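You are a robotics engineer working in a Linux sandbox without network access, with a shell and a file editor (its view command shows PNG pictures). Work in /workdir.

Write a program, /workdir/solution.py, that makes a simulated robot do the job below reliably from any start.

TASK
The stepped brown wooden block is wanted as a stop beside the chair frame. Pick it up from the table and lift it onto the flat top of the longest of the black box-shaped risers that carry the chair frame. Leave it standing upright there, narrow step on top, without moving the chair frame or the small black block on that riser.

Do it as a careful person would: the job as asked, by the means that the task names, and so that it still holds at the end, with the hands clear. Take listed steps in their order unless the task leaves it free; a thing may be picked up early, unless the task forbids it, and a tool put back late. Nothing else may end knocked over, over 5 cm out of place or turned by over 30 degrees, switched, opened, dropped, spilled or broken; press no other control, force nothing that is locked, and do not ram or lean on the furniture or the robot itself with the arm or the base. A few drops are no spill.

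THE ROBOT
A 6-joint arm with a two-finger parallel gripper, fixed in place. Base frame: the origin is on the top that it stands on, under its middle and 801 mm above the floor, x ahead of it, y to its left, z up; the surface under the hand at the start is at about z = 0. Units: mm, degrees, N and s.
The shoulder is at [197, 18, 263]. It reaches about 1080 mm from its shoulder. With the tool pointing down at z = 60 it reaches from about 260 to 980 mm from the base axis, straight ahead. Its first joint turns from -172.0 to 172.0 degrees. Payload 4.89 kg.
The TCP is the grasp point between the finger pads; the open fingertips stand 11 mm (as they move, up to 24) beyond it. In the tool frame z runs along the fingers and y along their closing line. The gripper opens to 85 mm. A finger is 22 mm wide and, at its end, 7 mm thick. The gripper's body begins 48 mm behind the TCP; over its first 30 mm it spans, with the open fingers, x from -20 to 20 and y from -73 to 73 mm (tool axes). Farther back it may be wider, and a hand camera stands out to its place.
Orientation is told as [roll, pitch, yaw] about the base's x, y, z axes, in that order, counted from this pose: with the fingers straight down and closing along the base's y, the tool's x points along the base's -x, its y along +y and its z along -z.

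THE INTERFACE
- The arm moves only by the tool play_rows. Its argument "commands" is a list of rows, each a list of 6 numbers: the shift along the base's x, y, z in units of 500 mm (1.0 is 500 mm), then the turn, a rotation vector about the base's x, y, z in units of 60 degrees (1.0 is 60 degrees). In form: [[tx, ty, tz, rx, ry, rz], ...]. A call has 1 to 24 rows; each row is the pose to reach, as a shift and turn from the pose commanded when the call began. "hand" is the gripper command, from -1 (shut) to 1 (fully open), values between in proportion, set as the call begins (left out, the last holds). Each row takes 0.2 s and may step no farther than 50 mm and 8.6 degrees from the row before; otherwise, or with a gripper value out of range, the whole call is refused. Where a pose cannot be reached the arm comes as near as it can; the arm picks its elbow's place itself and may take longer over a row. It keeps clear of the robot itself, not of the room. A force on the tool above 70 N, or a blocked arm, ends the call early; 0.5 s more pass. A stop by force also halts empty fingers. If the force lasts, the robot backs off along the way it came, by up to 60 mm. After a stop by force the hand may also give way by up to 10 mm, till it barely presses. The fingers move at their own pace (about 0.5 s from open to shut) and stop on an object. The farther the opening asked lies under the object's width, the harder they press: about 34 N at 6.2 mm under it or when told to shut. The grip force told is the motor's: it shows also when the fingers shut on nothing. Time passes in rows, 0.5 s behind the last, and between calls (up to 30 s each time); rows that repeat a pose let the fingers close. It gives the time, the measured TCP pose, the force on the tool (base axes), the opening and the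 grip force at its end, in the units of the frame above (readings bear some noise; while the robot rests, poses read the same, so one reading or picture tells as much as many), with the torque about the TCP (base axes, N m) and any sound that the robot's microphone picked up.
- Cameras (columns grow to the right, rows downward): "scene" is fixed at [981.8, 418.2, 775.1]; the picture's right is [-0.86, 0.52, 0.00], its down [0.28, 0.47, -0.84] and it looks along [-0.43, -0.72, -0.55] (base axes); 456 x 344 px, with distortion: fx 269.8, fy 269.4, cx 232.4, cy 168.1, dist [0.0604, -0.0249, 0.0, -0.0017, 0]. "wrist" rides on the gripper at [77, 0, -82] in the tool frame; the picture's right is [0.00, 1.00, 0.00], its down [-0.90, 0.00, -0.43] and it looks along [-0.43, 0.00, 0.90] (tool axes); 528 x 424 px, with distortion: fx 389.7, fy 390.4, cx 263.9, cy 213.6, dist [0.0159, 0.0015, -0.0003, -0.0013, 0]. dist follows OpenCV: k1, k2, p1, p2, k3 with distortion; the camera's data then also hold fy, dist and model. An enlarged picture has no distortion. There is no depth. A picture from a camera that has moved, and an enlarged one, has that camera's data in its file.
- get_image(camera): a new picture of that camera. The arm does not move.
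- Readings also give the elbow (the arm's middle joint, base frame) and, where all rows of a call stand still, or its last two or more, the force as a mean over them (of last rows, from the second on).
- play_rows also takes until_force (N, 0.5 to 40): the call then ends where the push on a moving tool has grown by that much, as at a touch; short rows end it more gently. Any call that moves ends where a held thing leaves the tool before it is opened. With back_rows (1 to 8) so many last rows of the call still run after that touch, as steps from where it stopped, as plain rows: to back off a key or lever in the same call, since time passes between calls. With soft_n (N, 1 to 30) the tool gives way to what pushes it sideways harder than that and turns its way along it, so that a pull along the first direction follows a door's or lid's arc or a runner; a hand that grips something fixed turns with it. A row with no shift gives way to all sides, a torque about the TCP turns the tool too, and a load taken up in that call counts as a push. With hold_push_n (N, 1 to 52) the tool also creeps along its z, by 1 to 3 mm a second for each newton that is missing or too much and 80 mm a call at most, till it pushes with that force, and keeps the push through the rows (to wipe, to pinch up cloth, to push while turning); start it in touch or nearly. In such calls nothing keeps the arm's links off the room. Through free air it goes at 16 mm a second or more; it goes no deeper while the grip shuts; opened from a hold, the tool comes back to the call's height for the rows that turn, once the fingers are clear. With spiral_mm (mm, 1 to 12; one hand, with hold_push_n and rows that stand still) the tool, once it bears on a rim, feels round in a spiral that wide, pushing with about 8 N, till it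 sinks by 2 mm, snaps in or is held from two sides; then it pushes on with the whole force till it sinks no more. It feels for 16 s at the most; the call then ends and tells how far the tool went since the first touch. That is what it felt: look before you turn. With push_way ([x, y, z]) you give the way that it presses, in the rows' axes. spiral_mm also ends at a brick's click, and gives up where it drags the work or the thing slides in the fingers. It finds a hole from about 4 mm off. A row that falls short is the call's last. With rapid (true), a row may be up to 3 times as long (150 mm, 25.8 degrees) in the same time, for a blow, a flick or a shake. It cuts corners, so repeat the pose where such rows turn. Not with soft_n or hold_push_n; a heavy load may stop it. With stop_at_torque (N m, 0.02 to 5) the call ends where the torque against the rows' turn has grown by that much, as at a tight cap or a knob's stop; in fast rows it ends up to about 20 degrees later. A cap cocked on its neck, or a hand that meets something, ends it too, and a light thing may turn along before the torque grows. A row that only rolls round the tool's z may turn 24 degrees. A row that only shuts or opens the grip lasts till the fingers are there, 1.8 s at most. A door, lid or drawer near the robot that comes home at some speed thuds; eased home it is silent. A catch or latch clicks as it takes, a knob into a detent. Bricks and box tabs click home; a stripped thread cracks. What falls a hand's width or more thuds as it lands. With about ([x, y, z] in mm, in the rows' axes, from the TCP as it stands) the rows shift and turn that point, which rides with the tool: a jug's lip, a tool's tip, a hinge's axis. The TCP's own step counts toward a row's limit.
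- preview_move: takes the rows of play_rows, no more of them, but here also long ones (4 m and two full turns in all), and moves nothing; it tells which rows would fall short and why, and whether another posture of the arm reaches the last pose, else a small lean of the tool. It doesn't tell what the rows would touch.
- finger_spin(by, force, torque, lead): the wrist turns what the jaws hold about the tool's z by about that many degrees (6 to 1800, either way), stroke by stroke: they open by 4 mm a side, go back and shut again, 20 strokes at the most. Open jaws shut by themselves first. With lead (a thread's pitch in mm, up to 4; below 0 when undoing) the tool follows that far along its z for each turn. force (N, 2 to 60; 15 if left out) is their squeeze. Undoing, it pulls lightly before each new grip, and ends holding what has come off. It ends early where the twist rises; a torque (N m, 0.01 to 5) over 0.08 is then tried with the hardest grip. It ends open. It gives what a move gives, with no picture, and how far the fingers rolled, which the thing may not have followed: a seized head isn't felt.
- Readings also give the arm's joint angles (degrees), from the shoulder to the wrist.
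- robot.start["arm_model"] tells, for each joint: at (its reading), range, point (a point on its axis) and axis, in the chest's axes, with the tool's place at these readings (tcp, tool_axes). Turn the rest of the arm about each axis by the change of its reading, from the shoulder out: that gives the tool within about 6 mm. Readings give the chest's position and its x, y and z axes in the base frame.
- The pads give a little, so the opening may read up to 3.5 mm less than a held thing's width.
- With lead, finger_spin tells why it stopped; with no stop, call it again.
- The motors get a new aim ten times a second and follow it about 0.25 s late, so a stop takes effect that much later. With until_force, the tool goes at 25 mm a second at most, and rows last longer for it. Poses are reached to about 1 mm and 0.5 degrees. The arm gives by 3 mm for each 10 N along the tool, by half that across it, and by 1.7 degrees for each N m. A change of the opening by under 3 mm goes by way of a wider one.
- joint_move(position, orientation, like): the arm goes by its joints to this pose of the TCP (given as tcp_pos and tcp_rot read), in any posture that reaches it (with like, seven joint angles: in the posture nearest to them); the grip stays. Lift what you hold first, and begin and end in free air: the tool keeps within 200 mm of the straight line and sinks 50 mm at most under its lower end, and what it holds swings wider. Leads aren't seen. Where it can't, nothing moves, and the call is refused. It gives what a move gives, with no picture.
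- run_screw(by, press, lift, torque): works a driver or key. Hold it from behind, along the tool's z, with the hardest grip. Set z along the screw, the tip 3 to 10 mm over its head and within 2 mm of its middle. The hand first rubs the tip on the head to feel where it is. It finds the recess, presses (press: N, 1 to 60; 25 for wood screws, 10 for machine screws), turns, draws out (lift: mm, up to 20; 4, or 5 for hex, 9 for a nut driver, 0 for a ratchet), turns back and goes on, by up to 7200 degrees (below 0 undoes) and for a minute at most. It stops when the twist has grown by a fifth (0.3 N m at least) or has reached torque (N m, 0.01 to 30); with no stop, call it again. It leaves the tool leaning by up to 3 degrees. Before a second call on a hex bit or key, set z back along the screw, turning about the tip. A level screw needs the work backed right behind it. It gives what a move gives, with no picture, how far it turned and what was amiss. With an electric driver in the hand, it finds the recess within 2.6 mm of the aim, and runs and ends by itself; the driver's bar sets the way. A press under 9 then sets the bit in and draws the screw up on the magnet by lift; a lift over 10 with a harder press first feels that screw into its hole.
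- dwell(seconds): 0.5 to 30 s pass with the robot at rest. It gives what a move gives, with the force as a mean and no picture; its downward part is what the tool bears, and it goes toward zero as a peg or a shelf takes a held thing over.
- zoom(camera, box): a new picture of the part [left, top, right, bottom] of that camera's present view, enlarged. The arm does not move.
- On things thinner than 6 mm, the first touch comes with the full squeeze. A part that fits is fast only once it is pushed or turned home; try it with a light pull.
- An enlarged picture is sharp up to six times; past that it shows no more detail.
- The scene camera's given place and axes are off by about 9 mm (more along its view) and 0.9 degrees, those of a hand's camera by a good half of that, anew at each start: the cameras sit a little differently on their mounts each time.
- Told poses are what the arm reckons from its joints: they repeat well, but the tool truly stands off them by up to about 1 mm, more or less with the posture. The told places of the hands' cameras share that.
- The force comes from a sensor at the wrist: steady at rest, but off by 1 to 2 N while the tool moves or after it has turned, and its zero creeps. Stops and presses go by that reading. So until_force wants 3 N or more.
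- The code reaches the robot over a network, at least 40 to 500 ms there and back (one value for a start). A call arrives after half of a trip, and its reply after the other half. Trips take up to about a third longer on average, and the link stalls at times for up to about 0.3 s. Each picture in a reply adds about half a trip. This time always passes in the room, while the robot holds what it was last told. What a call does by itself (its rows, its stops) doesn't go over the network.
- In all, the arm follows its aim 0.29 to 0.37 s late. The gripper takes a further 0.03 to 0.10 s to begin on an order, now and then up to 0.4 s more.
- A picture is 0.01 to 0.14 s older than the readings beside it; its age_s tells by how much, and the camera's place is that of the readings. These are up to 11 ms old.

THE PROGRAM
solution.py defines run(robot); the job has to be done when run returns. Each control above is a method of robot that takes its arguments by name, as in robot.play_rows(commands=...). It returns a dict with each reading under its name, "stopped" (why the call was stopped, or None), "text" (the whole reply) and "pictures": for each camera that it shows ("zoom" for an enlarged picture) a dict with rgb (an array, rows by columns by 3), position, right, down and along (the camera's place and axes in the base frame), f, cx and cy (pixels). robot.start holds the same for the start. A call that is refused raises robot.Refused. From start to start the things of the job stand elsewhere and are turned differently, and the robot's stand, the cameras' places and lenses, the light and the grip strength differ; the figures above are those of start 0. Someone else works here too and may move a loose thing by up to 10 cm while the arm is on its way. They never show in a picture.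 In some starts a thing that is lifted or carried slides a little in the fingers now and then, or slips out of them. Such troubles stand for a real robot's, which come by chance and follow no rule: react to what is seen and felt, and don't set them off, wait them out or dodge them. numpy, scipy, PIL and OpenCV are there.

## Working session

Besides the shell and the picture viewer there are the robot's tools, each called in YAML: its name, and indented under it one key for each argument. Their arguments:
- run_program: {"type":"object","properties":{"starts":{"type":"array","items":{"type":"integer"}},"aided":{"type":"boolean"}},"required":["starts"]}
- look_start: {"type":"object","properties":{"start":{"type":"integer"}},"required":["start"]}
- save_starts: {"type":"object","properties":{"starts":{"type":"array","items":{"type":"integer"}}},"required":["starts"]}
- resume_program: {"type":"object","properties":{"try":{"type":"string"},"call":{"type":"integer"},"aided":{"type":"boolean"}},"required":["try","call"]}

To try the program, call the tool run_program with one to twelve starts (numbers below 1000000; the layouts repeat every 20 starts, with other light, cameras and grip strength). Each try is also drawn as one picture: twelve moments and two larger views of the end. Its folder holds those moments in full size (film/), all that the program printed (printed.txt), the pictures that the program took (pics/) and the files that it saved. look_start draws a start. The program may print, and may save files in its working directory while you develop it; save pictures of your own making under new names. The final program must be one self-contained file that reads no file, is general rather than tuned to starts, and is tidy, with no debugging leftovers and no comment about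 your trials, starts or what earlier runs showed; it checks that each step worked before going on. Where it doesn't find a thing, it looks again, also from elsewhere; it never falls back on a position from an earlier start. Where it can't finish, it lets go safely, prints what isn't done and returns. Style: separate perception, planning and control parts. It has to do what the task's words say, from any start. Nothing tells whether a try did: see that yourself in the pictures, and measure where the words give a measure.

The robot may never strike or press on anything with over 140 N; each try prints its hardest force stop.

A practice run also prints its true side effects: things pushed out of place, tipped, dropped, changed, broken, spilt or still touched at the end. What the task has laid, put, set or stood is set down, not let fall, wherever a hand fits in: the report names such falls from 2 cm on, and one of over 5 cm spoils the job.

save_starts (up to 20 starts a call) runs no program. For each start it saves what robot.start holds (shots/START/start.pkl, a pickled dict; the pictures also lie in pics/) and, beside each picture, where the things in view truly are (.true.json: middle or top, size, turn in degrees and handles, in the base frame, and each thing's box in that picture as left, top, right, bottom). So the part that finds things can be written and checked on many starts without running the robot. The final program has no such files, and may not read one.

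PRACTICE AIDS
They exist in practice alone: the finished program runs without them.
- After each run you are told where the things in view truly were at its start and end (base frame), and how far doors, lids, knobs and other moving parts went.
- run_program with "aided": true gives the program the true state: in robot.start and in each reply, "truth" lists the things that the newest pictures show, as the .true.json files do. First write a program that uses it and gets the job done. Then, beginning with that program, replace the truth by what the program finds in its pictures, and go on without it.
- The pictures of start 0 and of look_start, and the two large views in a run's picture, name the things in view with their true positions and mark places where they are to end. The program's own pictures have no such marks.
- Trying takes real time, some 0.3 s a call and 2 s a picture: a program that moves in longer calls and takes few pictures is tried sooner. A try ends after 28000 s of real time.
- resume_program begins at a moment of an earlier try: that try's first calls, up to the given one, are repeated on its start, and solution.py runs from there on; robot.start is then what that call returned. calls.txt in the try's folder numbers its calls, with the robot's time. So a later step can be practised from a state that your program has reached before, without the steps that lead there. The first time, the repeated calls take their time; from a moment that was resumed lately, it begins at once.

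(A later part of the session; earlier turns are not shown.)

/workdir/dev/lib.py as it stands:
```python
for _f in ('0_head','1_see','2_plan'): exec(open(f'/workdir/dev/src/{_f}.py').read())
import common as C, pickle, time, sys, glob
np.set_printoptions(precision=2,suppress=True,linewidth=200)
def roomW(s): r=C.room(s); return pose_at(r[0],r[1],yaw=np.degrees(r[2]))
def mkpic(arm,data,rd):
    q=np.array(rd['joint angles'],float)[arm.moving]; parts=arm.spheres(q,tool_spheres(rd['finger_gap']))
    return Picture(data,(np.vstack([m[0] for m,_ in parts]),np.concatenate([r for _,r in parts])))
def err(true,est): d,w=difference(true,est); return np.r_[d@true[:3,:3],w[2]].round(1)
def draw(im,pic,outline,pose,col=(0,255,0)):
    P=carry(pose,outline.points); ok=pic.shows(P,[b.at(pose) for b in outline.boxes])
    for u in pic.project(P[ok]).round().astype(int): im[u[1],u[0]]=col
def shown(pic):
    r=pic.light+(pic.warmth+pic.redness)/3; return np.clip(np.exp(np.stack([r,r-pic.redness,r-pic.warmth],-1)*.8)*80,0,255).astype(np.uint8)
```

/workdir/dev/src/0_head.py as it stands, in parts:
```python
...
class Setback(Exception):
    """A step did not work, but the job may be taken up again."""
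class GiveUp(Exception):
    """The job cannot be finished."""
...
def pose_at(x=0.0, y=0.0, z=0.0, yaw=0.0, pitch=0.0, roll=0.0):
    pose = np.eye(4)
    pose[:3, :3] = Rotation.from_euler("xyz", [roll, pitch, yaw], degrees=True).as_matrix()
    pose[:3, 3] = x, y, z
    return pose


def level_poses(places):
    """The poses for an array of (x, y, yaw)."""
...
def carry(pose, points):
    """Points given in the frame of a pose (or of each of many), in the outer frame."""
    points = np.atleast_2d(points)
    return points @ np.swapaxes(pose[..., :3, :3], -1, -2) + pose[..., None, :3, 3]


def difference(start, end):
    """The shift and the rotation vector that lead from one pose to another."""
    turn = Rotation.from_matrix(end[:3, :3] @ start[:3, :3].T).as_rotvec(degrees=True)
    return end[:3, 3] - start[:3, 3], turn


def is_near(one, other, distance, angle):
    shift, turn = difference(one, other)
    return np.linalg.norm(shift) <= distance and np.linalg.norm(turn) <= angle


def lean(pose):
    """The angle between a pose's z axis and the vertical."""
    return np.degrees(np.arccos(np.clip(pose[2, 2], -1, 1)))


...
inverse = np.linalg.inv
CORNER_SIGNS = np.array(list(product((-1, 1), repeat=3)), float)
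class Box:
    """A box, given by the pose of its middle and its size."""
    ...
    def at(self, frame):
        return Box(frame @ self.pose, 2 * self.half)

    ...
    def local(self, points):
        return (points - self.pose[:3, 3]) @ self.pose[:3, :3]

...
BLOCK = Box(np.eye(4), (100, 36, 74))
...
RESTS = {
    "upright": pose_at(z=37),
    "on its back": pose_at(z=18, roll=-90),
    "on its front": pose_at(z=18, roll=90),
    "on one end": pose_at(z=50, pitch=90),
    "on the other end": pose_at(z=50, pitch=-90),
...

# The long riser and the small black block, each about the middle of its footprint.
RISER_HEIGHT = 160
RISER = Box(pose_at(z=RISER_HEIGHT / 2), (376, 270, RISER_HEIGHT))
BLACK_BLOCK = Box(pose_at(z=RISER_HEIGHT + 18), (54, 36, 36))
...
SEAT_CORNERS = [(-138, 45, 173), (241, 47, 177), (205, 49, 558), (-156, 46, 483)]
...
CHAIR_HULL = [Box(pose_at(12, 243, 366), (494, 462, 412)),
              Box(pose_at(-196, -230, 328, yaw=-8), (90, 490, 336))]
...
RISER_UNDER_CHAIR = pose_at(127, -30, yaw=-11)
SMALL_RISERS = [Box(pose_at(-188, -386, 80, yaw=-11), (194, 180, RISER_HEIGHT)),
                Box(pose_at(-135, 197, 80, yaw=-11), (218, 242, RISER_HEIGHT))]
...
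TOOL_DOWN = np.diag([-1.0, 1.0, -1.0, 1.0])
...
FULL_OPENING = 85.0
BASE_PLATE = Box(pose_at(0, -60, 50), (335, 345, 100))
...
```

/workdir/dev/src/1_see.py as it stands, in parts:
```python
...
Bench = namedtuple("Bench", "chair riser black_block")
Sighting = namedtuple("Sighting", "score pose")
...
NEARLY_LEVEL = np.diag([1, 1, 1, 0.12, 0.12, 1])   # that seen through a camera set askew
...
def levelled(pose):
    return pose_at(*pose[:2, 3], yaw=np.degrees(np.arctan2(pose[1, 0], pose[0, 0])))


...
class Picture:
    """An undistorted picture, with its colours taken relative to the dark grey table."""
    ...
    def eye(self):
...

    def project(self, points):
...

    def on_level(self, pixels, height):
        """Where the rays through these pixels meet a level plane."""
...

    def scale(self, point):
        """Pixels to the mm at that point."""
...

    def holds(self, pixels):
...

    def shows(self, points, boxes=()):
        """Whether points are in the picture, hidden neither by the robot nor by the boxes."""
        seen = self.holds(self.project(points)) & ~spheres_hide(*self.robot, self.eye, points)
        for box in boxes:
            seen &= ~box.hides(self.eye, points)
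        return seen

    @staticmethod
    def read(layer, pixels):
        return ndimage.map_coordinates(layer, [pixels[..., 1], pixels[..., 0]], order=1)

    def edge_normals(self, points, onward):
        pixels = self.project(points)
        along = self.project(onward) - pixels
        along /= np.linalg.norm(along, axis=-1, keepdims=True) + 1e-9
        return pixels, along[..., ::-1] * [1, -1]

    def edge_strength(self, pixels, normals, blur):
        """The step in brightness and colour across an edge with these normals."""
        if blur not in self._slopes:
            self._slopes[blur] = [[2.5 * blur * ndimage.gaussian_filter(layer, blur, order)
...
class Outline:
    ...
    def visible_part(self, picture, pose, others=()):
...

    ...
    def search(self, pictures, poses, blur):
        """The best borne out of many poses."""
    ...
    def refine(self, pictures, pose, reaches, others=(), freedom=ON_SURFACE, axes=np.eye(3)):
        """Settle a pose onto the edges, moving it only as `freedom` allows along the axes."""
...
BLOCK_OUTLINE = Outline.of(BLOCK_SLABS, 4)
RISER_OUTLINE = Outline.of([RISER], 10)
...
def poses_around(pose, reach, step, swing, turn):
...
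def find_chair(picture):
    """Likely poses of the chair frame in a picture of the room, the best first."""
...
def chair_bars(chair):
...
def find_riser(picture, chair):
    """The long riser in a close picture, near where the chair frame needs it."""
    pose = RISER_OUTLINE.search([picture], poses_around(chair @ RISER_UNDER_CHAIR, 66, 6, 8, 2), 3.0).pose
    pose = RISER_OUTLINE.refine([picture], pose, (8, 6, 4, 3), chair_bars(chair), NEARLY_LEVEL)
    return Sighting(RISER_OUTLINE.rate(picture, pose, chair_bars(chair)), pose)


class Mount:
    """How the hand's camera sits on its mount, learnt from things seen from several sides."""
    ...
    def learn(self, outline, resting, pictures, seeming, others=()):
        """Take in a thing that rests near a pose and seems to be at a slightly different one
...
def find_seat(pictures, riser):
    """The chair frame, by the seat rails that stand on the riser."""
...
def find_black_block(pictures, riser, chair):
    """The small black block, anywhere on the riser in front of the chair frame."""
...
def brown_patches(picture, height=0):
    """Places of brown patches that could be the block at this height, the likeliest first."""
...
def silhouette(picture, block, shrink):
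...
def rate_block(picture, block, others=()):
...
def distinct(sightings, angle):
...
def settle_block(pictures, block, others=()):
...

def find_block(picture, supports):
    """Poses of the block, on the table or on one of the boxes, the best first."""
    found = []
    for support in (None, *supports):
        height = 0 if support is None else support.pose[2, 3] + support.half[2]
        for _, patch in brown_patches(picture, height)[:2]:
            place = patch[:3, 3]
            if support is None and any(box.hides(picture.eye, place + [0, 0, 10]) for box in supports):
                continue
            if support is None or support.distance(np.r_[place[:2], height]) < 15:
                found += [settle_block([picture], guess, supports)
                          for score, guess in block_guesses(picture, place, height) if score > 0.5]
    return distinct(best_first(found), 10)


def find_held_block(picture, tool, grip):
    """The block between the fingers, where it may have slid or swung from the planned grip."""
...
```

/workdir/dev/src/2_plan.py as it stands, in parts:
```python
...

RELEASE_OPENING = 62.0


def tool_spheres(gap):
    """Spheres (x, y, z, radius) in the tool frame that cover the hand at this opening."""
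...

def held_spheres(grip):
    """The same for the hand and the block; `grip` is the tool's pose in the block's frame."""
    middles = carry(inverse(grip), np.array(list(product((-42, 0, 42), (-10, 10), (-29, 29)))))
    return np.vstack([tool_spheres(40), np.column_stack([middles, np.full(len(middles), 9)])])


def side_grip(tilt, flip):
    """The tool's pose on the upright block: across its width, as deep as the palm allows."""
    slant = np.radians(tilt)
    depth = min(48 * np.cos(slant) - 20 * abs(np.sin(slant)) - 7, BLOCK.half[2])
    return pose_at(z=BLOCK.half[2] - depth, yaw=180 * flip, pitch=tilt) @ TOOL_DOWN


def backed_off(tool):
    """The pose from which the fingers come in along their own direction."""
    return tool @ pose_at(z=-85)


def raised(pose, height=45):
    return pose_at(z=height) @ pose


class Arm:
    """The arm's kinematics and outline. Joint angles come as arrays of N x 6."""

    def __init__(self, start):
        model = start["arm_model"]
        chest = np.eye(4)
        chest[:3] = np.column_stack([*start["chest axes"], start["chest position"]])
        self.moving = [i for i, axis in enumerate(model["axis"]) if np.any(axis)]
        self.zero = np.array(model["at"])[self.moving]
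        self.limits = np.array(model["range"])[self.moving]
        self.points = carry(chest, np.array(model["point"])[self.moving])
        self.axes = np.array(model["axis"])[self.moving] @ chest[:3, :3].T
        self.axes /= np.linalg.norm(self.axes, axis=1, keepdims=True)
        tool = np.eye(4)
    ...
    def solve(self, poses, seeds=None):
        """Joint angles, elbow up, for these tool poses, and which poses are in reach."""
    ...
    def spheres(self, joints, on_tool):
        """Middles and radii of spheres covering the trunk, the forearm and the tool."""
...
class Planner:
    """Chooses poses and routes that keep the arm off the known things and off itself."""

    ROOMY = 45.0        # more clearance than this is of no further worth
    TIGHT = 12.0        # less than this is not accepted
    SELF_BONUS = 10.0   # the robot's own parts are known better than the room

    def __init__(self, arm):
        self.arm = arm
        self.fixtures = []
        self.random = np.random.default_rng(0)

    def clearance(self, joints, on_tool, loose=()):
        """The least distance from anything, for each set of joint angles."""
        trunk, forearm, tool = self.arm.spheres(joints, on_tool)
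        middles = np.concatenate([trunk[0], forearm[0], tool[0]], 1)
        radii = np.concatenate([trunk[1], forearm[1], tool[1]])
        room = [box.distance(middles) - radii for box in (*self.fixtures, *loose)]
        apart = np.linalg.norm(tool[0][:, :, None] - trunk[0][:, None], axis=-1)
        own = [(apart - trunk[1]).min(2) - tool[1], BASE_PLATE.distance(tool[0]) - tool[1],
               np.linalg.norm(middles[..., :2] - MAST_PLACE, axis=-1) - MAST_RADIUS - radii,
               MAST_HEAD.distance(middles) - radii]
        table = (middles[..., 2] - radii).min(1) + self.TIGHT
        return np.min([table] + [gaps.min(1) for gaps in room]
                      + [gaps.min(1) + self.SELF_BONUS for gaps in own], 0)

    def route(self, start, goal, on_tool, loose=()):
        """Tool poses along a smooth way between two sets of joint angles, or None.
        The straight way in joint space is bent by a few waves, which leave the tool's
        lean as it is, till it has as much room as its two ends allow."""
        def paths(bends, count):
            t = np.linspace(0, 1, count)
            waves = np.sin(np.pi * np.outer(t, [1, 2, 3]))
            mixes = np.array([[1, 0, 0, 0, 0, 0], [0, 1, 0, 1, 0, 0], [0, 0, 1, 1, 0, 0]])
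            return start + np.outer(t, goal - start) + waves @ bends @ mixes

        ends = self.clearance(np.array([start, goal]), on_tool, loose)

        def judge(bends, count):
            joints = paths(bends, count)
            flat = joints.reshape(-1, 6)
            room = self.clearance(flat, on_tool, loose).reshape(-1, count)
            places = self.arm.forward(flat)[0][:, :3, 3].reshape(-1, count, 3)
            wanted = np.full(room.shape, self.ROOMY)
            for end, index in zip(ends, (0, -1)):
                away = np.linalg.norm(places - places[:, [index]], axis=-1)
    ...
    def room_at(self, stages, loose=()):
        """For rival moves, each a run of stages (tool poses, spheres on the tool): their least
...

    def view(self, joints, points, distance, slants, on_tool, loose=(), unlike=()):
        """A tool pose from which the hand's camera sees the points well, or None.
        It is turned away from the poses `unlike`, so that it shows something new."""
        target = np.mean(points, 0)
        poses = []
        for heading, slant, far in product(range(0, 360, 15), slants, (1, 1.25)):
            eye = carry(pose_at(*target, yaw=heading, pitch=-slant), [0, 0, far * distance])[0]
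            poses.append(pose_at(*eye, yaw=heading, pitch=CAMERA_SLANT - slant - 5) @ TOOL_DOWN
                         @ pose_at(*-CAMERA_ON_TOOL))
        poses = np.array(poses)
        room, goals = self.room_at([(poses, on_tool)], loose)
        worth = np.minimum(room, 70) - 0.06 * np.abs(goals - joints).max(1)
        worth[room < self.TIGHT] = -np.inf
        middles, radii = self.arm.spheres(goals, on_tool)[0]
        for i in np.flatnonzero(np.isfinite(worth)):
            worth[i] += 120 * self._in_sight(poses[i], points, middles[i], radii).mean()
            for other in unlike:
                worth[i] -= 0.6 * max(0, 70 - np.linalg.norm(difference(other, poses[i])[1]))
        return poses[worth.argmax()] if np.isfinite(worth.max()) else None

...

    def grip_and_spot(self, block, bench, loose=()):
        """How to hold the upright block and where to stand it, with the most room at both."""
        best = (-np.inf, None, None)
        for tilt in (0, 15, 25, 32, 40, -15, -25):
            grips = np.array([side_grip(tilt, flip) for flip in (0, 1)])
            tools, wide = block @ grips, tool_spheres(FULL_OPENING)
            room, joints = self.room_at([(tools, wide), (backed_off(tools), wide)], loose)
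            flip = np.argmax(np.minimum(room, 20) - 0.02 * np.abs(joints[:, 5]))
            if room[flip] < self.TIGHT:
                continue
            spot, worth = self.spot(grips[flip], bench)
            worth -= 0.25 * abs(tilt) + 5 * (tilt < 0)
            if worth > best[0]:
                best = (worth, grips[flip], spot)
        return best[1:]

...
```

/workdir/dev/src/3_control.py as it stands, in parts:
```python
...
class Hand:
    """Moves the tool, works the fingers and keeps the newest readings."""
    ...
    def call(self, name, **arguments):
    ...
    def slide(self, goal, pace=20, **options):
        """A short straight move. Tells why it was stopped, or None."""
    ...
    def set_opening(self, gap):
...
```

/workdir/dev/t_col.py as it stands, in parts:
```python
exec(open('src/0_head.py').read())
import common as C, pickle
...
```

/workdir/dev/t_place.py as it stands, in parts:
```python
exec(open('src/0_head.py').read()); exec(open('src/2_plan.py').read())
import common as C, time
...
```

```bash
cd /workdir/dev; python3 - <<'EOF'
s=open('src/0_head.py').read()
s=s.replace('''
# The long riser and the small''','''

def rest_of(block):
    return max(RESTS, key=lambda name: RESTS[name][2, :3] @ block[2, :3])


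# The long riser and the small''')
open('src/0_head.py','w').write(s)

s=open('src/1_see.py').read()
s=s.replace("poses_around(chair @ RISER_UNDER_CHAIR, 66, 6, 8, 2)","poses_around(chair @ RISER_UNDER_CHAIR, 102, 6, 8, 2)")
s=s.replace('''    pose = RISER_OUTLINE.search([picture], poses_around(chair @ RISER_UNDER_CHAIR, 102, 6, 8, 2), 3.0).pose
''','''    poses = poses_around(chair @ RISER_UNDER_CHAIR, 102, 6, 8, 2)
    pose = RISER_OUTLINE.search([picture], poses, 3.0).pose
''')
s=s.rstrip()+'''


def unlike_table(picture, block):
    """The pixels that show neither bare table nor the block."""
    odd = np.uint8((picture.light > 0.45) | (np.abs(picture.warmth) > 0.2))
    odd[cv2.dilate(silhouette(picture, block, 1), np.ones((13, 13), np.uint8)) > 0] = 0
    return cv2.morphologyEx(odd, cv2.MORPH_OPEN, np.ones((5, 5), np.uint8))


def find_loose_things(picture, block, known):
    """Boxes for the small things that stand on the table around the block."""
    _, _, stats, middles = cv2.connectedComponentsWithStats(unlike_table(picture, block))
    things = []
    for (x, y, wide, high, count), middle in zip(stats[1:], middles[1:]):
        place = picture.on_level(middle, 25)
        side = np.sqrt(count) / picture.scale(place)
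        whole = picture.holds(np.array([(x, y), (x + wide, y + high)])).all()
        if whole and 18 < side < 90 and picture.shows(place[None], known)[0]:
            things.append(Box(pose_at(*place), (0.75 * side, 0.75 * side, 50)))
    return things


def find_free_places(picture, block, known):
    """Places (x, y) on the table that the picture shows to be bare for a good way around."""
    odd = np.float32(unlike_table(picture, block))
    disc = np.array([(x, y, 0) for x, y in product(range(-75, 76, 15), repeat=2) if np.hypot(x, y) < 80])
    places = []
    for shift in product(range(-240, 241, 40), repeat=2):
        points = disc + np.r_[block[:2, 3] + shift, 0]
        seen = picture.shows(points, known)
        if seen.mean() > 0.93 and not picture.read(odd, picture.project(points[seen])).any():
            places.append(block[:2, 3] + shift)
    return places


'''
open('src/1_see.py','w').write(s)

s=open('src/2_plan.py').read()
s=s.replace('''RELEASE_OPENING = 62.0


''','''ENDS = ("on one end", "on the other end")
# The block is too long to be held by its ends, so from lying it gets upright by way of an end.
NEXT_RESTS = {name: ("upright",) if name in ("upright", *ENDS) else ENDS for name in RESTS}


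''')
a=s.index('def held_spheres'); b=s.index('def backed_off')
s=s[:a]+'''def held_spheres(grip):
    """The same for the hand and the block; a grip is the tool's pose in the block's frame."""
    middles = carry(inverse(grip), np.array(list(product((-42, 0, 42), (-10, 10), (-29, 29)))))
    return np.vstack([tool_spheres(grip_width(grip)), np.column_stack([middles, [9] * len(middles)])])


def grip_width(grip):
    return 2 * BLOCK.half[np.abs(grip[:3, 1]).argmax()]


def grip_opening(grip):
    return min(grip_width(grip) + 26, FULL_OPENING)


def grips_between(rest, next_rest, tilts, offset=0):
    """Grips that serve in both rests, leaning by one of the tilts in each: the fingers close
    level and reach toward the block's middle as far as the palm and the surface allow."""
    rests = np.array([RESTS[rest], RESTS[next_rest]])
    angles = {(quarter + side * tilt) % 360
              for quarter, side, tilt in product(range(0, 360, 90), (-1, 1), tilts)}
    palm = np.array([(x, 0, -48) for x in range(-20, 21, 4)])
    grips = []
    for roll, yaw, angle in product((0, 90), (0, 180), sorted(angles)):
        grip = pose_at(x=offset, roll=roll) @ pose_at(yaw=yaw, pitch=angle) @ TOOL_DOWN
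        if any(abs(tool[2, 1]) > 0.01 or round(180 - lean(tool)) not in tilts for tool in rests @ grip):
            continue
        reach = 24 - 13 * (grip_width(grip) / FULL_OPENING) ** 2.3
        tips = np.array([(-11, 0, reach), (11, 0, reach)])
        while BLOCK.distance(carry(grip, palm)).min() < 7 or carry(rests @ grip, tips)[..., 2].min() < 3.5:
            grip = grip @ pose_at(z=-1)
        grips.append(grip)
    return grips


'''+s[b:]
s=s.replace('''    TIGHT = 12.0        # less than this is not accepted
    SELF_BONUS = 10.0   # the robot's own parts are known better than the room

    def __init__(self, arm):
        self.arm = arm
        self.fixtures = []
        self.random = np.random.default_rng(0)
''','''    TIGHT = 10.0        # less than this is not accepted
    SELF_BONUS = 5.0    # the robot's own parts are known better than the room
    LEVEL_BONUS = 14.0  # and so are the heights of the table and the riser
    LOW_THINGS = Box(np.eye(4), (4000, 4000, 50))   # routes keep over what may lie on the table

    def __init__(self, arm):
        self.arm = arm
        self.fixtures = []
        self.random = np.random.default_rng(0)

    def furnish(self, bench, doubt=0):
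        """Keep off the chair frame and the risers, whose places are uncertain by `doubt`."""
        boxes = [box.at(bench.chair) for box in CHAIR_HULL + SMALL_RISERS]
        boxes.append(RISER.at(raised(bench.riser, -self.LEVEL_BONUS)))
        if bench.black_block is not None:
            boxes.append(BLACK_BLOCK.at(bench.black_block))
        self.fixtures = [Box(box.pose, 2 * (box.half + [doubt, doubt, 0])) for box in boxes]
''')
s=s.replace("table = (middles[..., 2] - radii).min(1) + self.TIGHT","table = (middles[..., 2] - radii).min(1) + self.LEVEL_BONUS")
s=s.replace('''        ends = self.clearance(np.array([start, goal]), on_tool, loose)
''','''        loose = [*loose, self.LOW_THINGS]
        ends = self.clearance(np.array([start, goal]), on_tool, loose)
''')
s=s.replace('''        worth = np.minimum(room, 70) - 0.06 * np.abs(goals - joints).max(1)
''','''        worth = np.minimum(room, 70) - 0.06 * np.abs(goals - joints).max(1) - self.strain(goals)
''')
s=s.replace('''    def view(self''','''    @staticmethod
    def strain(joints):
        """The cost of an elbow that juts out behind the robot and of a wrist near its stop."""
        return np.maximum(-25 - joints[:, 1], 0) + 0.2 * np.maximum(np.abs(joints[:, 5]) - 130, 0)

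    def view(self''')
a=s.index('    def grip_and_spot')
s=s[:a]+'''    def handling(self, blocks, grip, loose=()):
        """How well the block can be taken or left with this grip at each of the poses (-inf
        where not at all), and the joint angles there."""
        tools, hand = np.reshape(blocks, (-1, 4, 4)) @ grip, tool_spheres(grip_opening(grip))
        room, joints = self.room_at([(tools, hand), (raised(tools), hand), (backed_off(tools), hand)], loose)
        return np.where(room < self.TIGHT, -np.inf, np.minimum(room, 35) - self.strain(joints)), joints

    def grip_and_spot(self, block, bench, loose):
        """How to hold the upright block and where to stand it on the riser, or None."""
        for offset in (0, -24, 24):
            options = []
            for tilt in (0, 15, 25, 32, 40):
                for grip in grips_between("upright", "upright", [tilt], offset):
                    taking = self.handling(block, grip, loose)[0][0]
                    camera_low = grip[2, 0] < -0.01
                    options.append((0.4 * taking - 0.25 * tilt - 6 * camera_low, grip))
            best, plan = -np.inf, None
            for merit, grip in sorted(options, key=lambda option: -option[0]):
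                if merit + self.BEST_SPOT > best:
                    spot, worth = self.spot(grip, bench)
                    if merit + worth > best:
                        best, plan = merit + worth, (grip, spot)
            if plan:
                return plan
        return None

    def spot(self, grip, bench):
        """The best pose for the block on the riser when it is held so, and its worth."""
        if self.spots is None:
            places = list(product(range(-150, 151, 6), range(-102, 103, 6), range(0, 360, 10)))
            spots = bench.riser @ level_poses(places) @ raised(RESTS["upright"], RISER_HEIGHT)
            self.spots = spots[np.argsort(-spot_worth(spots, bench))[:1200]]
        worth = spot_worth(self.spots, bench) + self.handling(self.spots, grip)[0]
        return self.spots[worth.argmax()], worth.max()

    def turn_over(self, block, places, loose):
        """A grip, and a pose at one of the free places on the table, that bring the block a
        step nearer to upright, or else to where there is room for that. None if there is none."""
        rest = rest_of(block)
        points = np.column_stack([places, np.full(len(places), 30)])
        openness = np.min([box.distance(points) for box in (*self.fixtures, *loose, BASE_PLATE)], 0)
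        appeal = 0.15 * np.minimum(openness, 180) - 0.04 * np.linalg.norm(points - block[:3, 3], axis=1)
        chosen = []
        for i in np.argsort(-appeal):
            if openness[i] > 75 and all(np.linalg.norm(points[i] - points[j]) > 60 for j in chosen):
                chosen.append(i)
        if not chosen:
            return None
        which, yaws = np.array(list(product(chosen[:6], range(0, 360, 20)))).T
        frames = level_poses(np.column_stack([points[which, :2], yaws]))

        for next_rests, tilts in ((set(NEXT_RESTS[rest]) - {rest}, (37, 45, 53)), ({rest}, (0, 20, 40))):
            best, plan = -np.inf, None
            for next_rest in sorted(next_rests):
                targets = frames @ RESTS[next_rest]
                onward = np.max([self.handling(targets, grip, loose)[0] for after in NEXT_RESTS[next_rest]
                                 for grip in grips_between(next_rest, after, [32 if after == next_rest else 45])], 0)
                for grip in grips_between(rest, next_rest, tilts):
                    taking, start = self.handling(block, grip, loose)
                    if np.isfinite(taking[0]):
                        leaving, goals = self.handling(targets, grip, loose)
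                        worth = (taking + leaving + onward + appeal[which] - 0.08 * np.abs(goals - start).max(1)
                                 - 0.5 * np.linalg.norm(grip[:3, 3]))
                        if worth.max() > best:
                            best, plan = worth.max(), (grip, targets[worth.argmax()])
            if plan:
                return plan
        return None


'''
s=s.replace('''class Arm:''','''def spot_worth(spots, bench):
    """How good poses of the block on the riser are: well inside its edges, clear of the chair
    frame and the black block, and beside the frame rather than out past its end."""
    foot = carry(spots, np.array(list(product((-50, -25, 0, 25, 50), (-18, 0, 18), [-30]))))
    inside = RISER.half[:2] - np.abs(RISER.at(bench.riser).local(foot)[..., :2])
    along, toward, _ = carry(inverse(bench.chair), foot).T
    margin = np.min([inside.min((1, 2)) + 10, -toward.max(0) - 20,
                     BLACK_BLOCK.at(bench.black_block).distance(foot).min(1) + 8], 0)
    past_frame = np.maximum(along.max(0) - (SEAT_CORNERS[1][0] - 10), 0)
    return np.where(margin > 20, np.minimum(margin, 36) - 1.1 * past_frame, -np.inf)


class Arm:''')
s=s.replace('''        self.fixtures = []
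        self.random''','''        self.fixtures = []
        self.spots = None
        self.random''')
s=s.replace('''for box in boxes]

    def clearance''','''for box in boxes]
        self.spots = None

    def clearance''')
s=s.replace('''    LOW_THINGS =''','''    BEST_SPOT = 71.0    # the most that a spot on the riser can be worth
    LOW_THINGS =''')
open('src/2_plan.py','w').write(s)
EOF
cat > src/4_job.py <<'EOF'
# ======================================================================================
# The job
# ======================================================================================

# The part of the riser in front of the chair frame, which the hand's camera has to see.
RISER_FRONT = np.array([*product((-60, 60, 188), (-135, -50, 30), [RISER_HEIGHT + 2]),
                        (215, -162, 80), (215, 50, 80)])


class Job:
    """Survey the bench, find the block, stand it up if need be, and take it to the riser."""

    ATTEMPTS = 14

    def __init__(self, robot):
        self.arm = Arm(robot.start)
        self.hand = Hand(robot, self.arm)
        self.planner = Planner(self.arm)
        self.mount = Mount()
        self.bench = None
        self.block = None         # where the block was last known to be
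        self.grip = None          # how it is held, while it is held
        self.taken_from = None    # the tool's pose when it was picked up
        self.loose = []           # other things on the table near it
        self.free_places = []

    def do(self):
        self.survey()
        for _ in range(self.ATTEMPTS):
            try:
                self.locate_block()
                upright = rest_of(self.block) == "upright"
                plan = self.planner.grip_and_spot(self.block, self.bench, self.loose) if upright else None
                if plan is None:
                    self.turn_over()
                else:
                    self.check_result(self.take_to_riser(*plan))
                    return
            except Setback as setback:
                print(f"Setback: {setback}.")
                self.free_hand()
        raise GiveUp("it did not work in several attempts")

    # ---- Looking ----

    @property
    def supports(self):
        return [RISER.at(self.bench.riser), BASE_PLATE]

    def picture(self, camera="wrist"):
        parts = self.arm.spheres(self.hand.joints, tool_spheres(self.hand.gap))
        robot = np.vstack([middles[0] for middles, _ in parts]), np.hstack([radii for _, radii in parts])
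        picture = Picture(self.hand.call("get_image", camera=camera)["pictures"][camera], robot)
        if camera == "wrist":
            picture.pose = picture.told @ self.mount.offset
        return picture

    def look_at(self, points, distance, views, slants=(20, 30, 40)):
        """A picture of the points, from a side unlike the earlier views; adds to those."""
        view = self.planner.view(self.hand.joints, points, distance, slants,
                                 tool_spheres(FULL_OPENING), self.obstacles(), views)
        if view is None:
            raise Setback("there is no place to look from")
        self.travel(view)
        if self.hand.gap < FULL_OPENING - 4:
            self.hand.set_opening(FULL_OPENING)
        views.append(view)
        return self.picture()

    def survey(self):
        """Find the chair frame from afar, then measure the riser and what is on it from close."""
        views = []
        for _ in range(4):
            score, chair = find_chair(self.picture("scene"))[0]
            try:
                if score < 0.42:
                    self.hand.slide(raised(self.hand.pose, 50))
                    raise Setback("the chair frame is not plain to see")
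                self.bench = self.measure_bench(chair, views)
                self.planner.furnish(self.bench)
                return
            except Setback as setback:
                print(f"Setback: {setback}.")
        raise GiveUp("the long riser was not found")

    def measure_bench(self, chair, views):
        seen = []
        for _ in range(4):
            riser = chair @ RISER_UNDER_CHAIR
            self.planner.furnish(Bench(chair, riser, None), doubt=10 if seen else 25)
            picture = self.look_at(carry(riser, RISER_FRONT), 380, views)
            score, riser = find_riser(picture, chair)
            if score < 0.55:
                continue
            seen = [(other, pose) for other, pose in seen if is_near(pose, riser, 35, 5)] + [(picture, riser)]
            chair = levelled(riser) @ inverse(RISER_UNDER_CHAIR)
            if len(seen) > 1:
                pictures, seeming = map(list, zip(*seen))
                self.mount = Mount()
                riser = self.mount.learn(RISER_OUTLINE, levelled(riser), pictures, seeming, chair_bars(chair))
                seen = [(other, riser) for other in pictures]
                seat = find_seat(pictures, riser)
                black_block = find_black_block(pictures, riser, seat.pose)
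                if seat.score > 0.35 and black_block.score > 0.35:
                    return Bench(seat.pose, riser, black_block.pose)
        raise Setback("the riser could not be measured")

    def places_to_search(self):
        if self.block is not None:
            yield self.block[:3, 3]
        for _, patch in brown_patches(self.picture("scene"))[:3]:
            yield patch[:3, 3]
        yield carry(self.bench.riser, RISER_FRONT.mean(0))[0]
        for distance, heading in product((400, 700), (0, -35, 35, -70, 70)):
            yield carry(pose_at(yaw=heading), [distance, 0, 30])[0]

    def locate_block(self):
        """Find the block, however it rests, and what stands around it."""
        for place in self.places_to_search():
            self.block = pose_at(*place)
            try:
                if self.measure_block():
                    return
            except Setback as setback:
                print(f"Setback: {setback}.")
        raise GiveUp("the wooden block was not found")

    def measure_block(self):
        """Look for the block near self.block till two views agree on it. Tells if they do."""
        views, earlier = [], None
        for _ in range(5):
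            points = self.block[:3, 3] + CORNER_SIGNS * [50, 50, 15]
            picture = self.look_at(points, 250, views, slants=(20, 30))
            del views[:-1]
            found = [sighting for sighting in find_block(picture, self.supports) if sighting.score > 0.3]
            if not found and earlier is None:
                return False
            if not found:
                earlier = None
                continue
            self.block = found[0].pose
            if earlier is not None and self.agree([earlier[0], picture], earlier[1][:3] + found[:3]):
                return True
            earlier = picture, found
        return False

    def agree(self, pictures, sightings):
        """Take the sighting that both pictures bear out, if there is one."""
        rivals = []
        for _, pose in distinct(sightings, 20):
            seeming = [seeming_block(picture, pose, self.supports) for picture in pictures]
            scores = [score for score, _ in seeming]
            rivals.append((np.mean(scores) + min(scores), pose, [pose for _, pose in seeming]))
        score, pose, seeming = max(rivals, key=lambda rival: rival[0])
        if score < 1.1:
            return False
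        if score > 1.4 and len(self.mount.things) < 3:
            pose = self.mount.learn(BLOCK_OUTLINE, pose, pictures, seeming, self.supports)
        self.block = settle_block(pictures, pose, self.supports).pose
        known = self.planner.fixtures + self.supports
        self.loose = [box for picture in pictures for box in find_loose_things(picture, self.block, known)]
        self.free_places += [place for picture in pictures for place in find_free_places(picture, self.block, known)]
        return True

    def block_is_there(self):
        score, block = settle_block([self.picture()], self.block, self.supports)
        return score > 0.4 and is_near(block, self.block, 7, 6)

    def check_result(self, spot):
        """Step back and see that the block stands where it was left and the rest is as it was."""
        self.locate_block()
        if not is_near(self.block, spot, 12, 12):
            raise Setback("the block does not stand where it was left")
        print("Done: the block stands upright on the long riser, beside the chair frame.")

    # ---- Moving ----

    def obstacles(self):
        standing = self.block is not None and self.grip is None
        return self.loose + [BLOCK.at(self.block)] if standing else self.loose

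    def route_to(self, goal):
        on_tool = tool_spheres(self.hand.gap) if self.grip is None else held_spheres(self.grip)
        joints, reached = self.arm.solve(goal)
        for _ in range(3 if reached[0] else 0):
            path = self.planner.route(self.hand.joints, joints[0], on_tool, self.obstacles())
            if path is not None:
                return [self.hand.pose, *path[1:-1], goal]
        raise Setback("there is no free way for the arm")

    def follow(self, path):
        if not self.hand.follow(path, 35 if self.grip is None else 28):
            raise Setback(self.hand.reading["stopped"] or "the arm fell short")

    def travel(self, goal):
        self.follow(self.route_to(goal))

    def pick(self, grip):
        """Grasp the block, having seen that it is still in its place, and lift it."""
        tool = self.block @ grip
        self.travel(backed_off(tool))
        self.hand.set_opening(grip_opening(grip))
        if not self.block_is_there():
            raise Setback("the block is no longer where it was seen")
        if self.hand.slide(tool, until_force=8) or not self.block_is_there():
            self.hand.slide(backed_off(tool))
            raise Setback("the block did not come between the fingers")
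        self.hand.set_opening(0)
        if abs(self.hand.gap - grip_width(grip)) > 4:
            self.hand.set_opening(grip_opening(grip))
            self.hand.slide(backed_off(tool))
            raise Setback("the fingers did not shut on the block")
        self.grip, self.taken_from = grip, tool
        self.hand.slide(raised(tool, 70 if tool[2, 3] < 100 else 45), pace=15)
        self.block_has_slid()

    def block_has_slid(self):
        """Check that the block is still held. If it has slid in the fingers, note how."""
        if abs(self.hand.gap - grip_width(self.grip)) > 4:
            raise Setback("the block slipped from its grip")
        score, block = find_held_block(self.picture(), self.hand.pose, self.grip)
        grip = inverse(block) @ self.hand.pose
        if score < 0.45:
            raise Setback("the block is not seen in its grip")
        if is_near(grip, self.grip, 5, 4):
            return False
        self.grip = in_plane(grip, self.grip)
        return True

    def set_down(self, target):
        """Lower the block to a pose till the surface bears it, let go and draw back."""
        tool = target @ self.grip
        self.hand.slide(raised(tool, 35), until_force=6)
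        for _ in range(3):
            self.hand.slide(raised(target @ self.grip, -12), pace=4, until_force=4)
            self.block_has_slid()
            if abs((self.hand.pose @ inverse(self.grip) - target)[2, 3]) < 7:
                self.let_go()
                return
        raise Setback("the block did not come to rest on the surface")

    def let_go(self):
        self.block = self.hand.pose @ inverse(self.grip)
        self.hand.set_opening(grip_opening(self.grip))
        self.grip = None
        self.hand.slide(backed_off(self.hand.pose))

    def take_to_riser(self, grip, spot):
        """Carry the block to the riser, checking its hold short of the edge and over the spot."""
        riser = Box(self.bench.riser, (*2 * RISER.half[:2], 2000))
        self.pick(grip)
        for _ in range(6):
            if self.grip is not grip:
                grip = self.grip
                spot, worth = self.planner.spot(grip, self.bench)
                if worth < 20:
                    raise Setback("the block has slid too far to be stood on the riser")
            path = self.route_to(raised(spot @ grip))
            outside = np.argmax(riser.distance(np.array(path)[:, :3, 3]) < 90)
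            short = not is_near(path[0], path[outside], 40, 180)
            self.follow(path[:outside + 1] if short else path)
            if not self.block_has_slid() and not short:
                self.set_down(spot)
                return spot
        raise Setback("the block keeps sliding in the fingers")

    def turn_over(self):
        places = self.free_places + [self.block[:2, 3]] * bool(self.block[2, 3] < 60)
        plan = self.planner.turn_over(self.block, places, self.loose) if places else None
        if plan is None:
            raise GiveUp(f"the block rests {rest_of(self.block)} where the hand cannot take it")
        grip, target = plan
        print(f"The block rests {rest_of(self.block)}; setting it {rest_of(target)} on the table.")
        self.pick(grip)
        self.travel(raised(target @ self.grip))
        self.block_has_slid()
        self.set_down(target)

    def free_hand(self):
        """After a setback, put back whatever is still held; else note where it may have fallen."""
        if self.grip is None:
            return
        self.hand.set_opening(0)
        if self.hand.gap > 8:
            try:
                self.travel(raised(self.taken_from, 70))
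            except Setback as setback:
                print(f"Setback: {setback}.")
        for _ in range(4):
            if self.hand.gap < 8 or self.hand.slide(raised(self.hand.pose, -90), pace=4, until_force=4):
                break
        if self.hand.gap > 8:
            self.let_go()
        else:
            place = self.hand.pose[:3, 3]
            over_riser = self.supports[0].distance(place * [1, 1, 0]) <= 0
            self.grip, self.block = None, pose_at(*place[:2], 30 + RISER_HEIGHT * over_riser)


def run(robot):
    job = Job(robot)
    try:
        job.do()
    except (GiveUp, Setback) as trouble:
        print(f"Not done: the block is not stood on the long riser, because {trouble}.")
        try:
            job.free_hand()
        except Setback as setback:
            print(f"The hand could not be freed: {setback}.")
EOF
python3 - <<'EOF'
s=open('/workdir/dev/src/1_see.py').read()
s=s.replace('''def find_block(picture''','''def seeming_block(picture, block, others=()):
    """Where one picture, whose camera may sit a little askew, has a block known to be near a pose."""
    part = BLOCK_OUTLINE.visible_part(picture, block, others)
    block = part.search([picture], poses_around(np.eye(4), 21, 3, 0, 1) @ block, 3.0).pose
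    block = BLOCK_OUTLINE.refine([picture], block, (7, 4, 3), others, NEARLY_LEVEL)
    return Sighting(rate_block(picture, block, others), block)


def find_block(picture''')
open('/workdir/dev/src/1_see.py','w').write(s)
s=open('/workdir/dev/src/2_plan.py').read()
s=s.replace('''def grips_between''','''def in_plane(seen, planned):
    """The seen grip, departing from the planned one only as the flat pads allow."""
    shift, turn = difference(np.eye(4), inverse(seen) @ planned)
    return planned @ inverse(pose_at(shift[0], 0, shift[2], pitch=turn[1]))


def grips_between''')
open('/workdir/dev/src/2_plan.py','w').write(s)
EOF
cat > debug_tail.py <<'EOF'


# ---- development logging (not part of the final file) ----
import pickle as _pk, time as _time, traceback as _tb
_LOG, _TXT = [], []
def _fmt(v):
    if isinstance(v, Sighting): return f"<{v.score:.2f} {_fmt(v.pose)}>"
    if isinstance(v, Box): return f"Box{v.pose[:3,3].round().tolist()}/{2*v.half[0]:.0f}"
    if isinstance(v, np.ndarray) and v.shape == (4, 4): return f"{v[:3,3].round(1).tolist()} x{v[:3,0].round(2).tolist()} up{v[2,:3].round(2).tolist()}"
    if isinstance(v, (list, tuple)): return "[" + ", ".join(_fmt(x) for x in v[:3]) + f"]#{len(v)}"
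    if isinstance(v, (float, np.floating)): return f"{v:.2f}"
    return str(v)[:60]
def _wrap(owner, name):
    f = owner[name] if isinstance(owner, dict) else getattr(owner, name)
    def g(*a, **k):
        t = _time.time(); r = f(*a, **k); _TXT.append(f"{name} {_time.time()-t:.1f}s {_fmt(r)}"); return r
    owner.__setitem__(name, g) if isinstance(owner, dict) else setattr(owner, name, g)
for _n in "find_chair find_riser find_seat find_black_block find_block find_held_block find_loose_things seeming_block".split(): _wrap(globals(), _n)
for _o, _n in [(Mount, "learn"), (Planner, "grip_and_spot"), (Planner, "turn_over"), (Job, "agree"), (Job, "block_is_there"), (Job, "block_has_slid")]: _wrap(_o, _n)
_call = Hand.call
def _logged(self, name, **a):
    r = _call(self, name, **a)
    if name == "get_image":
        _LOG.append((a["camera"], r, {k: v for k, v in self.reading.items() if k != "pictures"})); _TXT.append(f"#{self.calls} picture {len(_LOG)-1} {a['camera']} " + " ".join(f"TRUE {t['centre']} yaw {t['yaw']} tilt {t['tilt']}" for t in r.get("truth", []) if "stepped" in t["name"]))
    else:
        _TXT.append(f"#{self.calls} t={r['clock']} rows={len(a.get('commands', []))} { {k: round(v, 2) for k, v in a.items() if k != 'commands'} } pos={r['tcp_pos']} q={[round(v) for v in r['joint angles']]} gap={r['finger_gap']} F={r.get('wrist_force')} {(r['stopped'] or '')[:50]} {r.get('sound', '')}")
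    return r
Hand.call = _logged
_run, _print = run, print
def print(*a): _TXT.append("PRINT " + " ".join(map(str, a))); _print(*[str(x)[:110] for x in a])
def run(robot):
    try: _run(robot)
    except Exception: _print(_tb.format_exc()[-900:])
    open("log.txt", "w").write("\n".join(_TXT) + "\n")
    for _c, _r, _ in _LOG: _r["pictures"][_c]["rgb"] = cv2.imencode(".png", _r["pictures"][_c]["rgb"])[1]
    _pk.dump(({k: v for k, v in robot.start.items() if k != "pictures"}, _LOG), open("log.pkl", "wb"))
EOF
cat > build.sh <<'EOF'
#!/bin/bash
cd /workdir/dev; cat src/0_head.py src/1_see.py src/2_plan.py src/3_control.py src/4_job.py "$@" > ../solution.py; python3 -c "import sys; sys.path.insert(0,'/workdir'); import solution"
EOF
chmod +x build.sh; ./build.sh debug_tail.py
cat > t_turn.py <<'EOF'
from lib import *
for s in (14,1):
    st=C.start(s); arm=Arm(st); W=roomW(s); P=Planner(arm); B=Bench(W@pose_at(-146,367,yaw=11),W@pose_at(-16,362),W@pose_at(-42,272,yaw=14)); P.furnish(B)
    for name in ('on its back','on its front'):
        b=(pose_at(435,-119,yaw=163) if s==14 else pose_at(400,100,yaw=20))@RESTS[name]; places=[b[:2,3]+d for d in product((-80,0,80),repeat=2)]
        for k in range(3):
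            t=time.time()
            if rest_of(b)=='upright':
                g,sp=P.grip_and_spot(b,B,[]); print('  spot',(inverse(W)@sp)[:3,3],'tilt',180-lean(g),g[:3,3],round(time.time()-t,1)); break
            g,tg=P.turn_over(b,places,[]); print(s,rest_of(b),'->',rest_of(tg),tg[:3,3],'grip',g[:3,3],'tilts',round(180-lean(b@g)),round(180-lean(tg@g)),'cam up',(b@g)[2,0].round(2),arm.solve(b@g)[0].round(),arm.solve(tg@g)[0].round(),round(time.time()-t,1)); b=tg
EOF
python3 t_turn.py
```

```text
14 on its back -> on one end [ 435. -119.   50.] grip [-4.95 -4.95  0.  ] tilts 45 45 cam up 0.71 [[-31.  39. 108. 103. 100. -10.]] [[ -69.   30.  156.  176.   46. -103.]] 1.2
14 on one end -> upright [ 435. -119.   37.] grip [-11.43   0.    15.17] tilts 53 37 cam up 0.8 [[-46.  37. 107.  92.  79.   9.]] [[-14.  31. 140. 174. 127.  85.]] 1.0
  spot [ 56. 302. 197.] tilt 0.0 [0. 0. 0.] 3.3
14 on its front -> on one end [ 435. -119.   50.] grip [-4.95  4.95 -0.  ] tilts 45 45 cam up 0.71 [[-31.  39. 108. 103. 100. -10.]] [[-12.  38. 143. 193. 134.  73.]] 1.0
14 on one end -> upright [ 435. -119.   37.] grip [-11.43   0.    15.17] tilts 53 37 cam up 0.8 [[-25.  40. 102.  91. 109. -15.]] [[-14.  31. 140. 174. 127.  85.]] 0.6
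  spot [ 56. 302. 197.] tilt 0.0 [0. 0. 0.] 1.9
1 on its back -> on the other end [400. 100.  50.] grip [ 4.95 -4.95  0.  ] tilts 45 45 cam up 0.71 [[  3.  36. 115. 107. 102. -12.]] [[ 23.  32. 143. 172. 135.  94.]] 1.0
1 on the other end -> upright [400. 100.  37.] grip [11.43 -0.   15.17] tilts 53 37 cam up 0.8 [[  4.  37. 107.  92. 103. -10.]] [[ 20.  32. 148. 187. 126.  77.]] 0.8
  spot [ 50. 308. 197.] tilt 32.0 [ 9.01  0.   14.42] 9.1
1 on its front -> on the other end [400. 100.  50.] grip [ 4.95  4.95 -0.  ] tilts 45 45 cam up 0.71 [[  3.  36. 115. 107. 102. -12.]] [[ -41.   24.  158.  162.   49. -118.]] 0.7
1 on the other end -> upright [400. 100.  37.] grip [11.43 -0.   15.17] tilts 53 37 cam up 0.8 [[-11.  35. 112.  94.  83.   5.]] [[ 20.  32. 148. 187. 126.  77.]] 0.5
  spot [ 50. 308. 197.] tilt 32.0 [ 9.01  0.   14.42] 7.2
```

```bash
cd /workdir; ls; ls dev dev/src runs; wc -l dev/src/*; cat dev/build.sh; cat dev/debug_tail.py
```

```text
dev
pics
runs
shots
solution.py
start0
dev:
aided_job.py
build.sh
cams.pkl
chair.txt
common.py
debug_tail.py
fake.py
lib.py
log.pkl
mini.py
src
t_all.py
t_chair.py
t_chair2.py
t_col.py
t_place.py
t_riser.py
t_shape.py
t_shape2.py
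t_turn.py
tri.py
tri2.py

dev/src:
0_head.py
1_see.py
2_plan.py
3_control.py
4_job.py

runs:
002_start1
003_start0
003_start10
003_start15
003_start16
003_start17
003_start18
003_start2
003_start3
004_start1
004_start7
005_start0
005_start1
005_start14
005_start2
  176 dev/src/0_head.py
  460 dev/src/1_see.py
  351 dev/src/2_plan.py
   75 dev/src/3_control.py
  309 dev/src/4_job.py
 1371 total
#!/bin/bash
cd /workdir/dev; cat src/0_head.py src/1_see.py src/2_plan.py src/3_control.py src/4_job.py "$@" > ../solution.py; python3 -c "import sys; sys.path.insert(0,'/workdir'); import solution"


# ---- development logging (not part of the final file) ----
import pickle as _pk, time as _time, traceback as _tb
_LOG, _TXT = [], []
def _fmt(v):
    if isinstance(v, Sighting): return f"<{v.score:.2f} {_fmt(v.pose)}>"
    if isinstance(v, Box): return f"Box{v.pose[:3,3].round().tolist()}/{2*v.half[0]:.0f}"
    if isinstance(v, np.ndarray) and v.shape == (4, 4): return f"{v[:3,3].round(1).tolist()} x{v[:3,0].round(2).tolist()} up{v[2,:3].round(2).tolist()}"
    if isinstance(v, (list, tuple)): return "[" + ", ".join(_fmt(x) for x in v[:3]) + f"]#{len(v)}"
    if isinstance(v, (float, np.floating)): return f"{v:.2f}"
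    return str(v)[:60]
def _wrap(owner, name):
    f = owner[name] if isinstance(owner, dict) else getattr(owner, name)
    def g(*a, **k):
        t = _time.time(); r = f(*a, **k); _TXT.append(f"{name} {_time.time()-t:.1f}s {_fmt(r)}"); return r
    owner.__setitem__(name, g) if isinstance(owner, dict) else setattr(owner, name, g)
for _n in "find_chair find_riser find_seat find_black_block find_block find_held_block find_loose_things seeming_block".split(): _wrap(globals(), _n)
for _o, _n in [(Mount, "learn"), (Planner, "grip_and_spot"), (Planner, "turn_over"), (Job, "agree"), (Job, "block_is_there"), (Job, "block_has_slid")]: _wrap(_o, _n)
_call = Hand.call
def _logged(self, name, **a):
    r = _call(self, name, **a)
    if name == "get_image":
        _LOG.append((a["camera"], r, {k: v for k, v in self.reading.items() if k != "pictures"})); _TXT.append(f"#{self.calls} picture {len(_LOG)-1} {a['camera']} " + " ".join(f"TRUE {t['centre']} yaw {t['yaw']} tilt {t['tilt']}" for t in r.get("truth", []) if "stepped" in t["name"]))
    else:
        _TXT.append(f"#{self.calls} t={r['clock']} rows={len(a.get('commands', []))} { {k: round(v, 2) for k, v in a.items() if k != 'commands'} } pos={r['tcp_pos']} q={[round(v) for v in r['joint angles']]} gap={r['finger_gap']} F={r.get('wrist_force')} {(r['stopped'] or '')[:50]} {r.get('sound', '')}")
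    return r
Hand.call = _logged
_run, _print = run, print
def print(*a): _TXT.append("PRINT " + " ".join(map(str, a))); _print(*[str(x)[:110] for x in a])
def run(robot):
    try: _run(robot)
    except Exception: _print(_tb.format_exc()[-900:])
    open("log.txt", "w").write("\n".join(_TXT) + "\n")
    for _c, _r, _ in _LOG: _r["pictures"][_c]["rgb"] = cv2.imencode(".png", _r["pictures"][_c]["rgb"])[1]
    _pk.dump(({k: v for k, v in robot.start.items() if k != "pictures"}, _LOG), open("log.pkl", "wb"))
```

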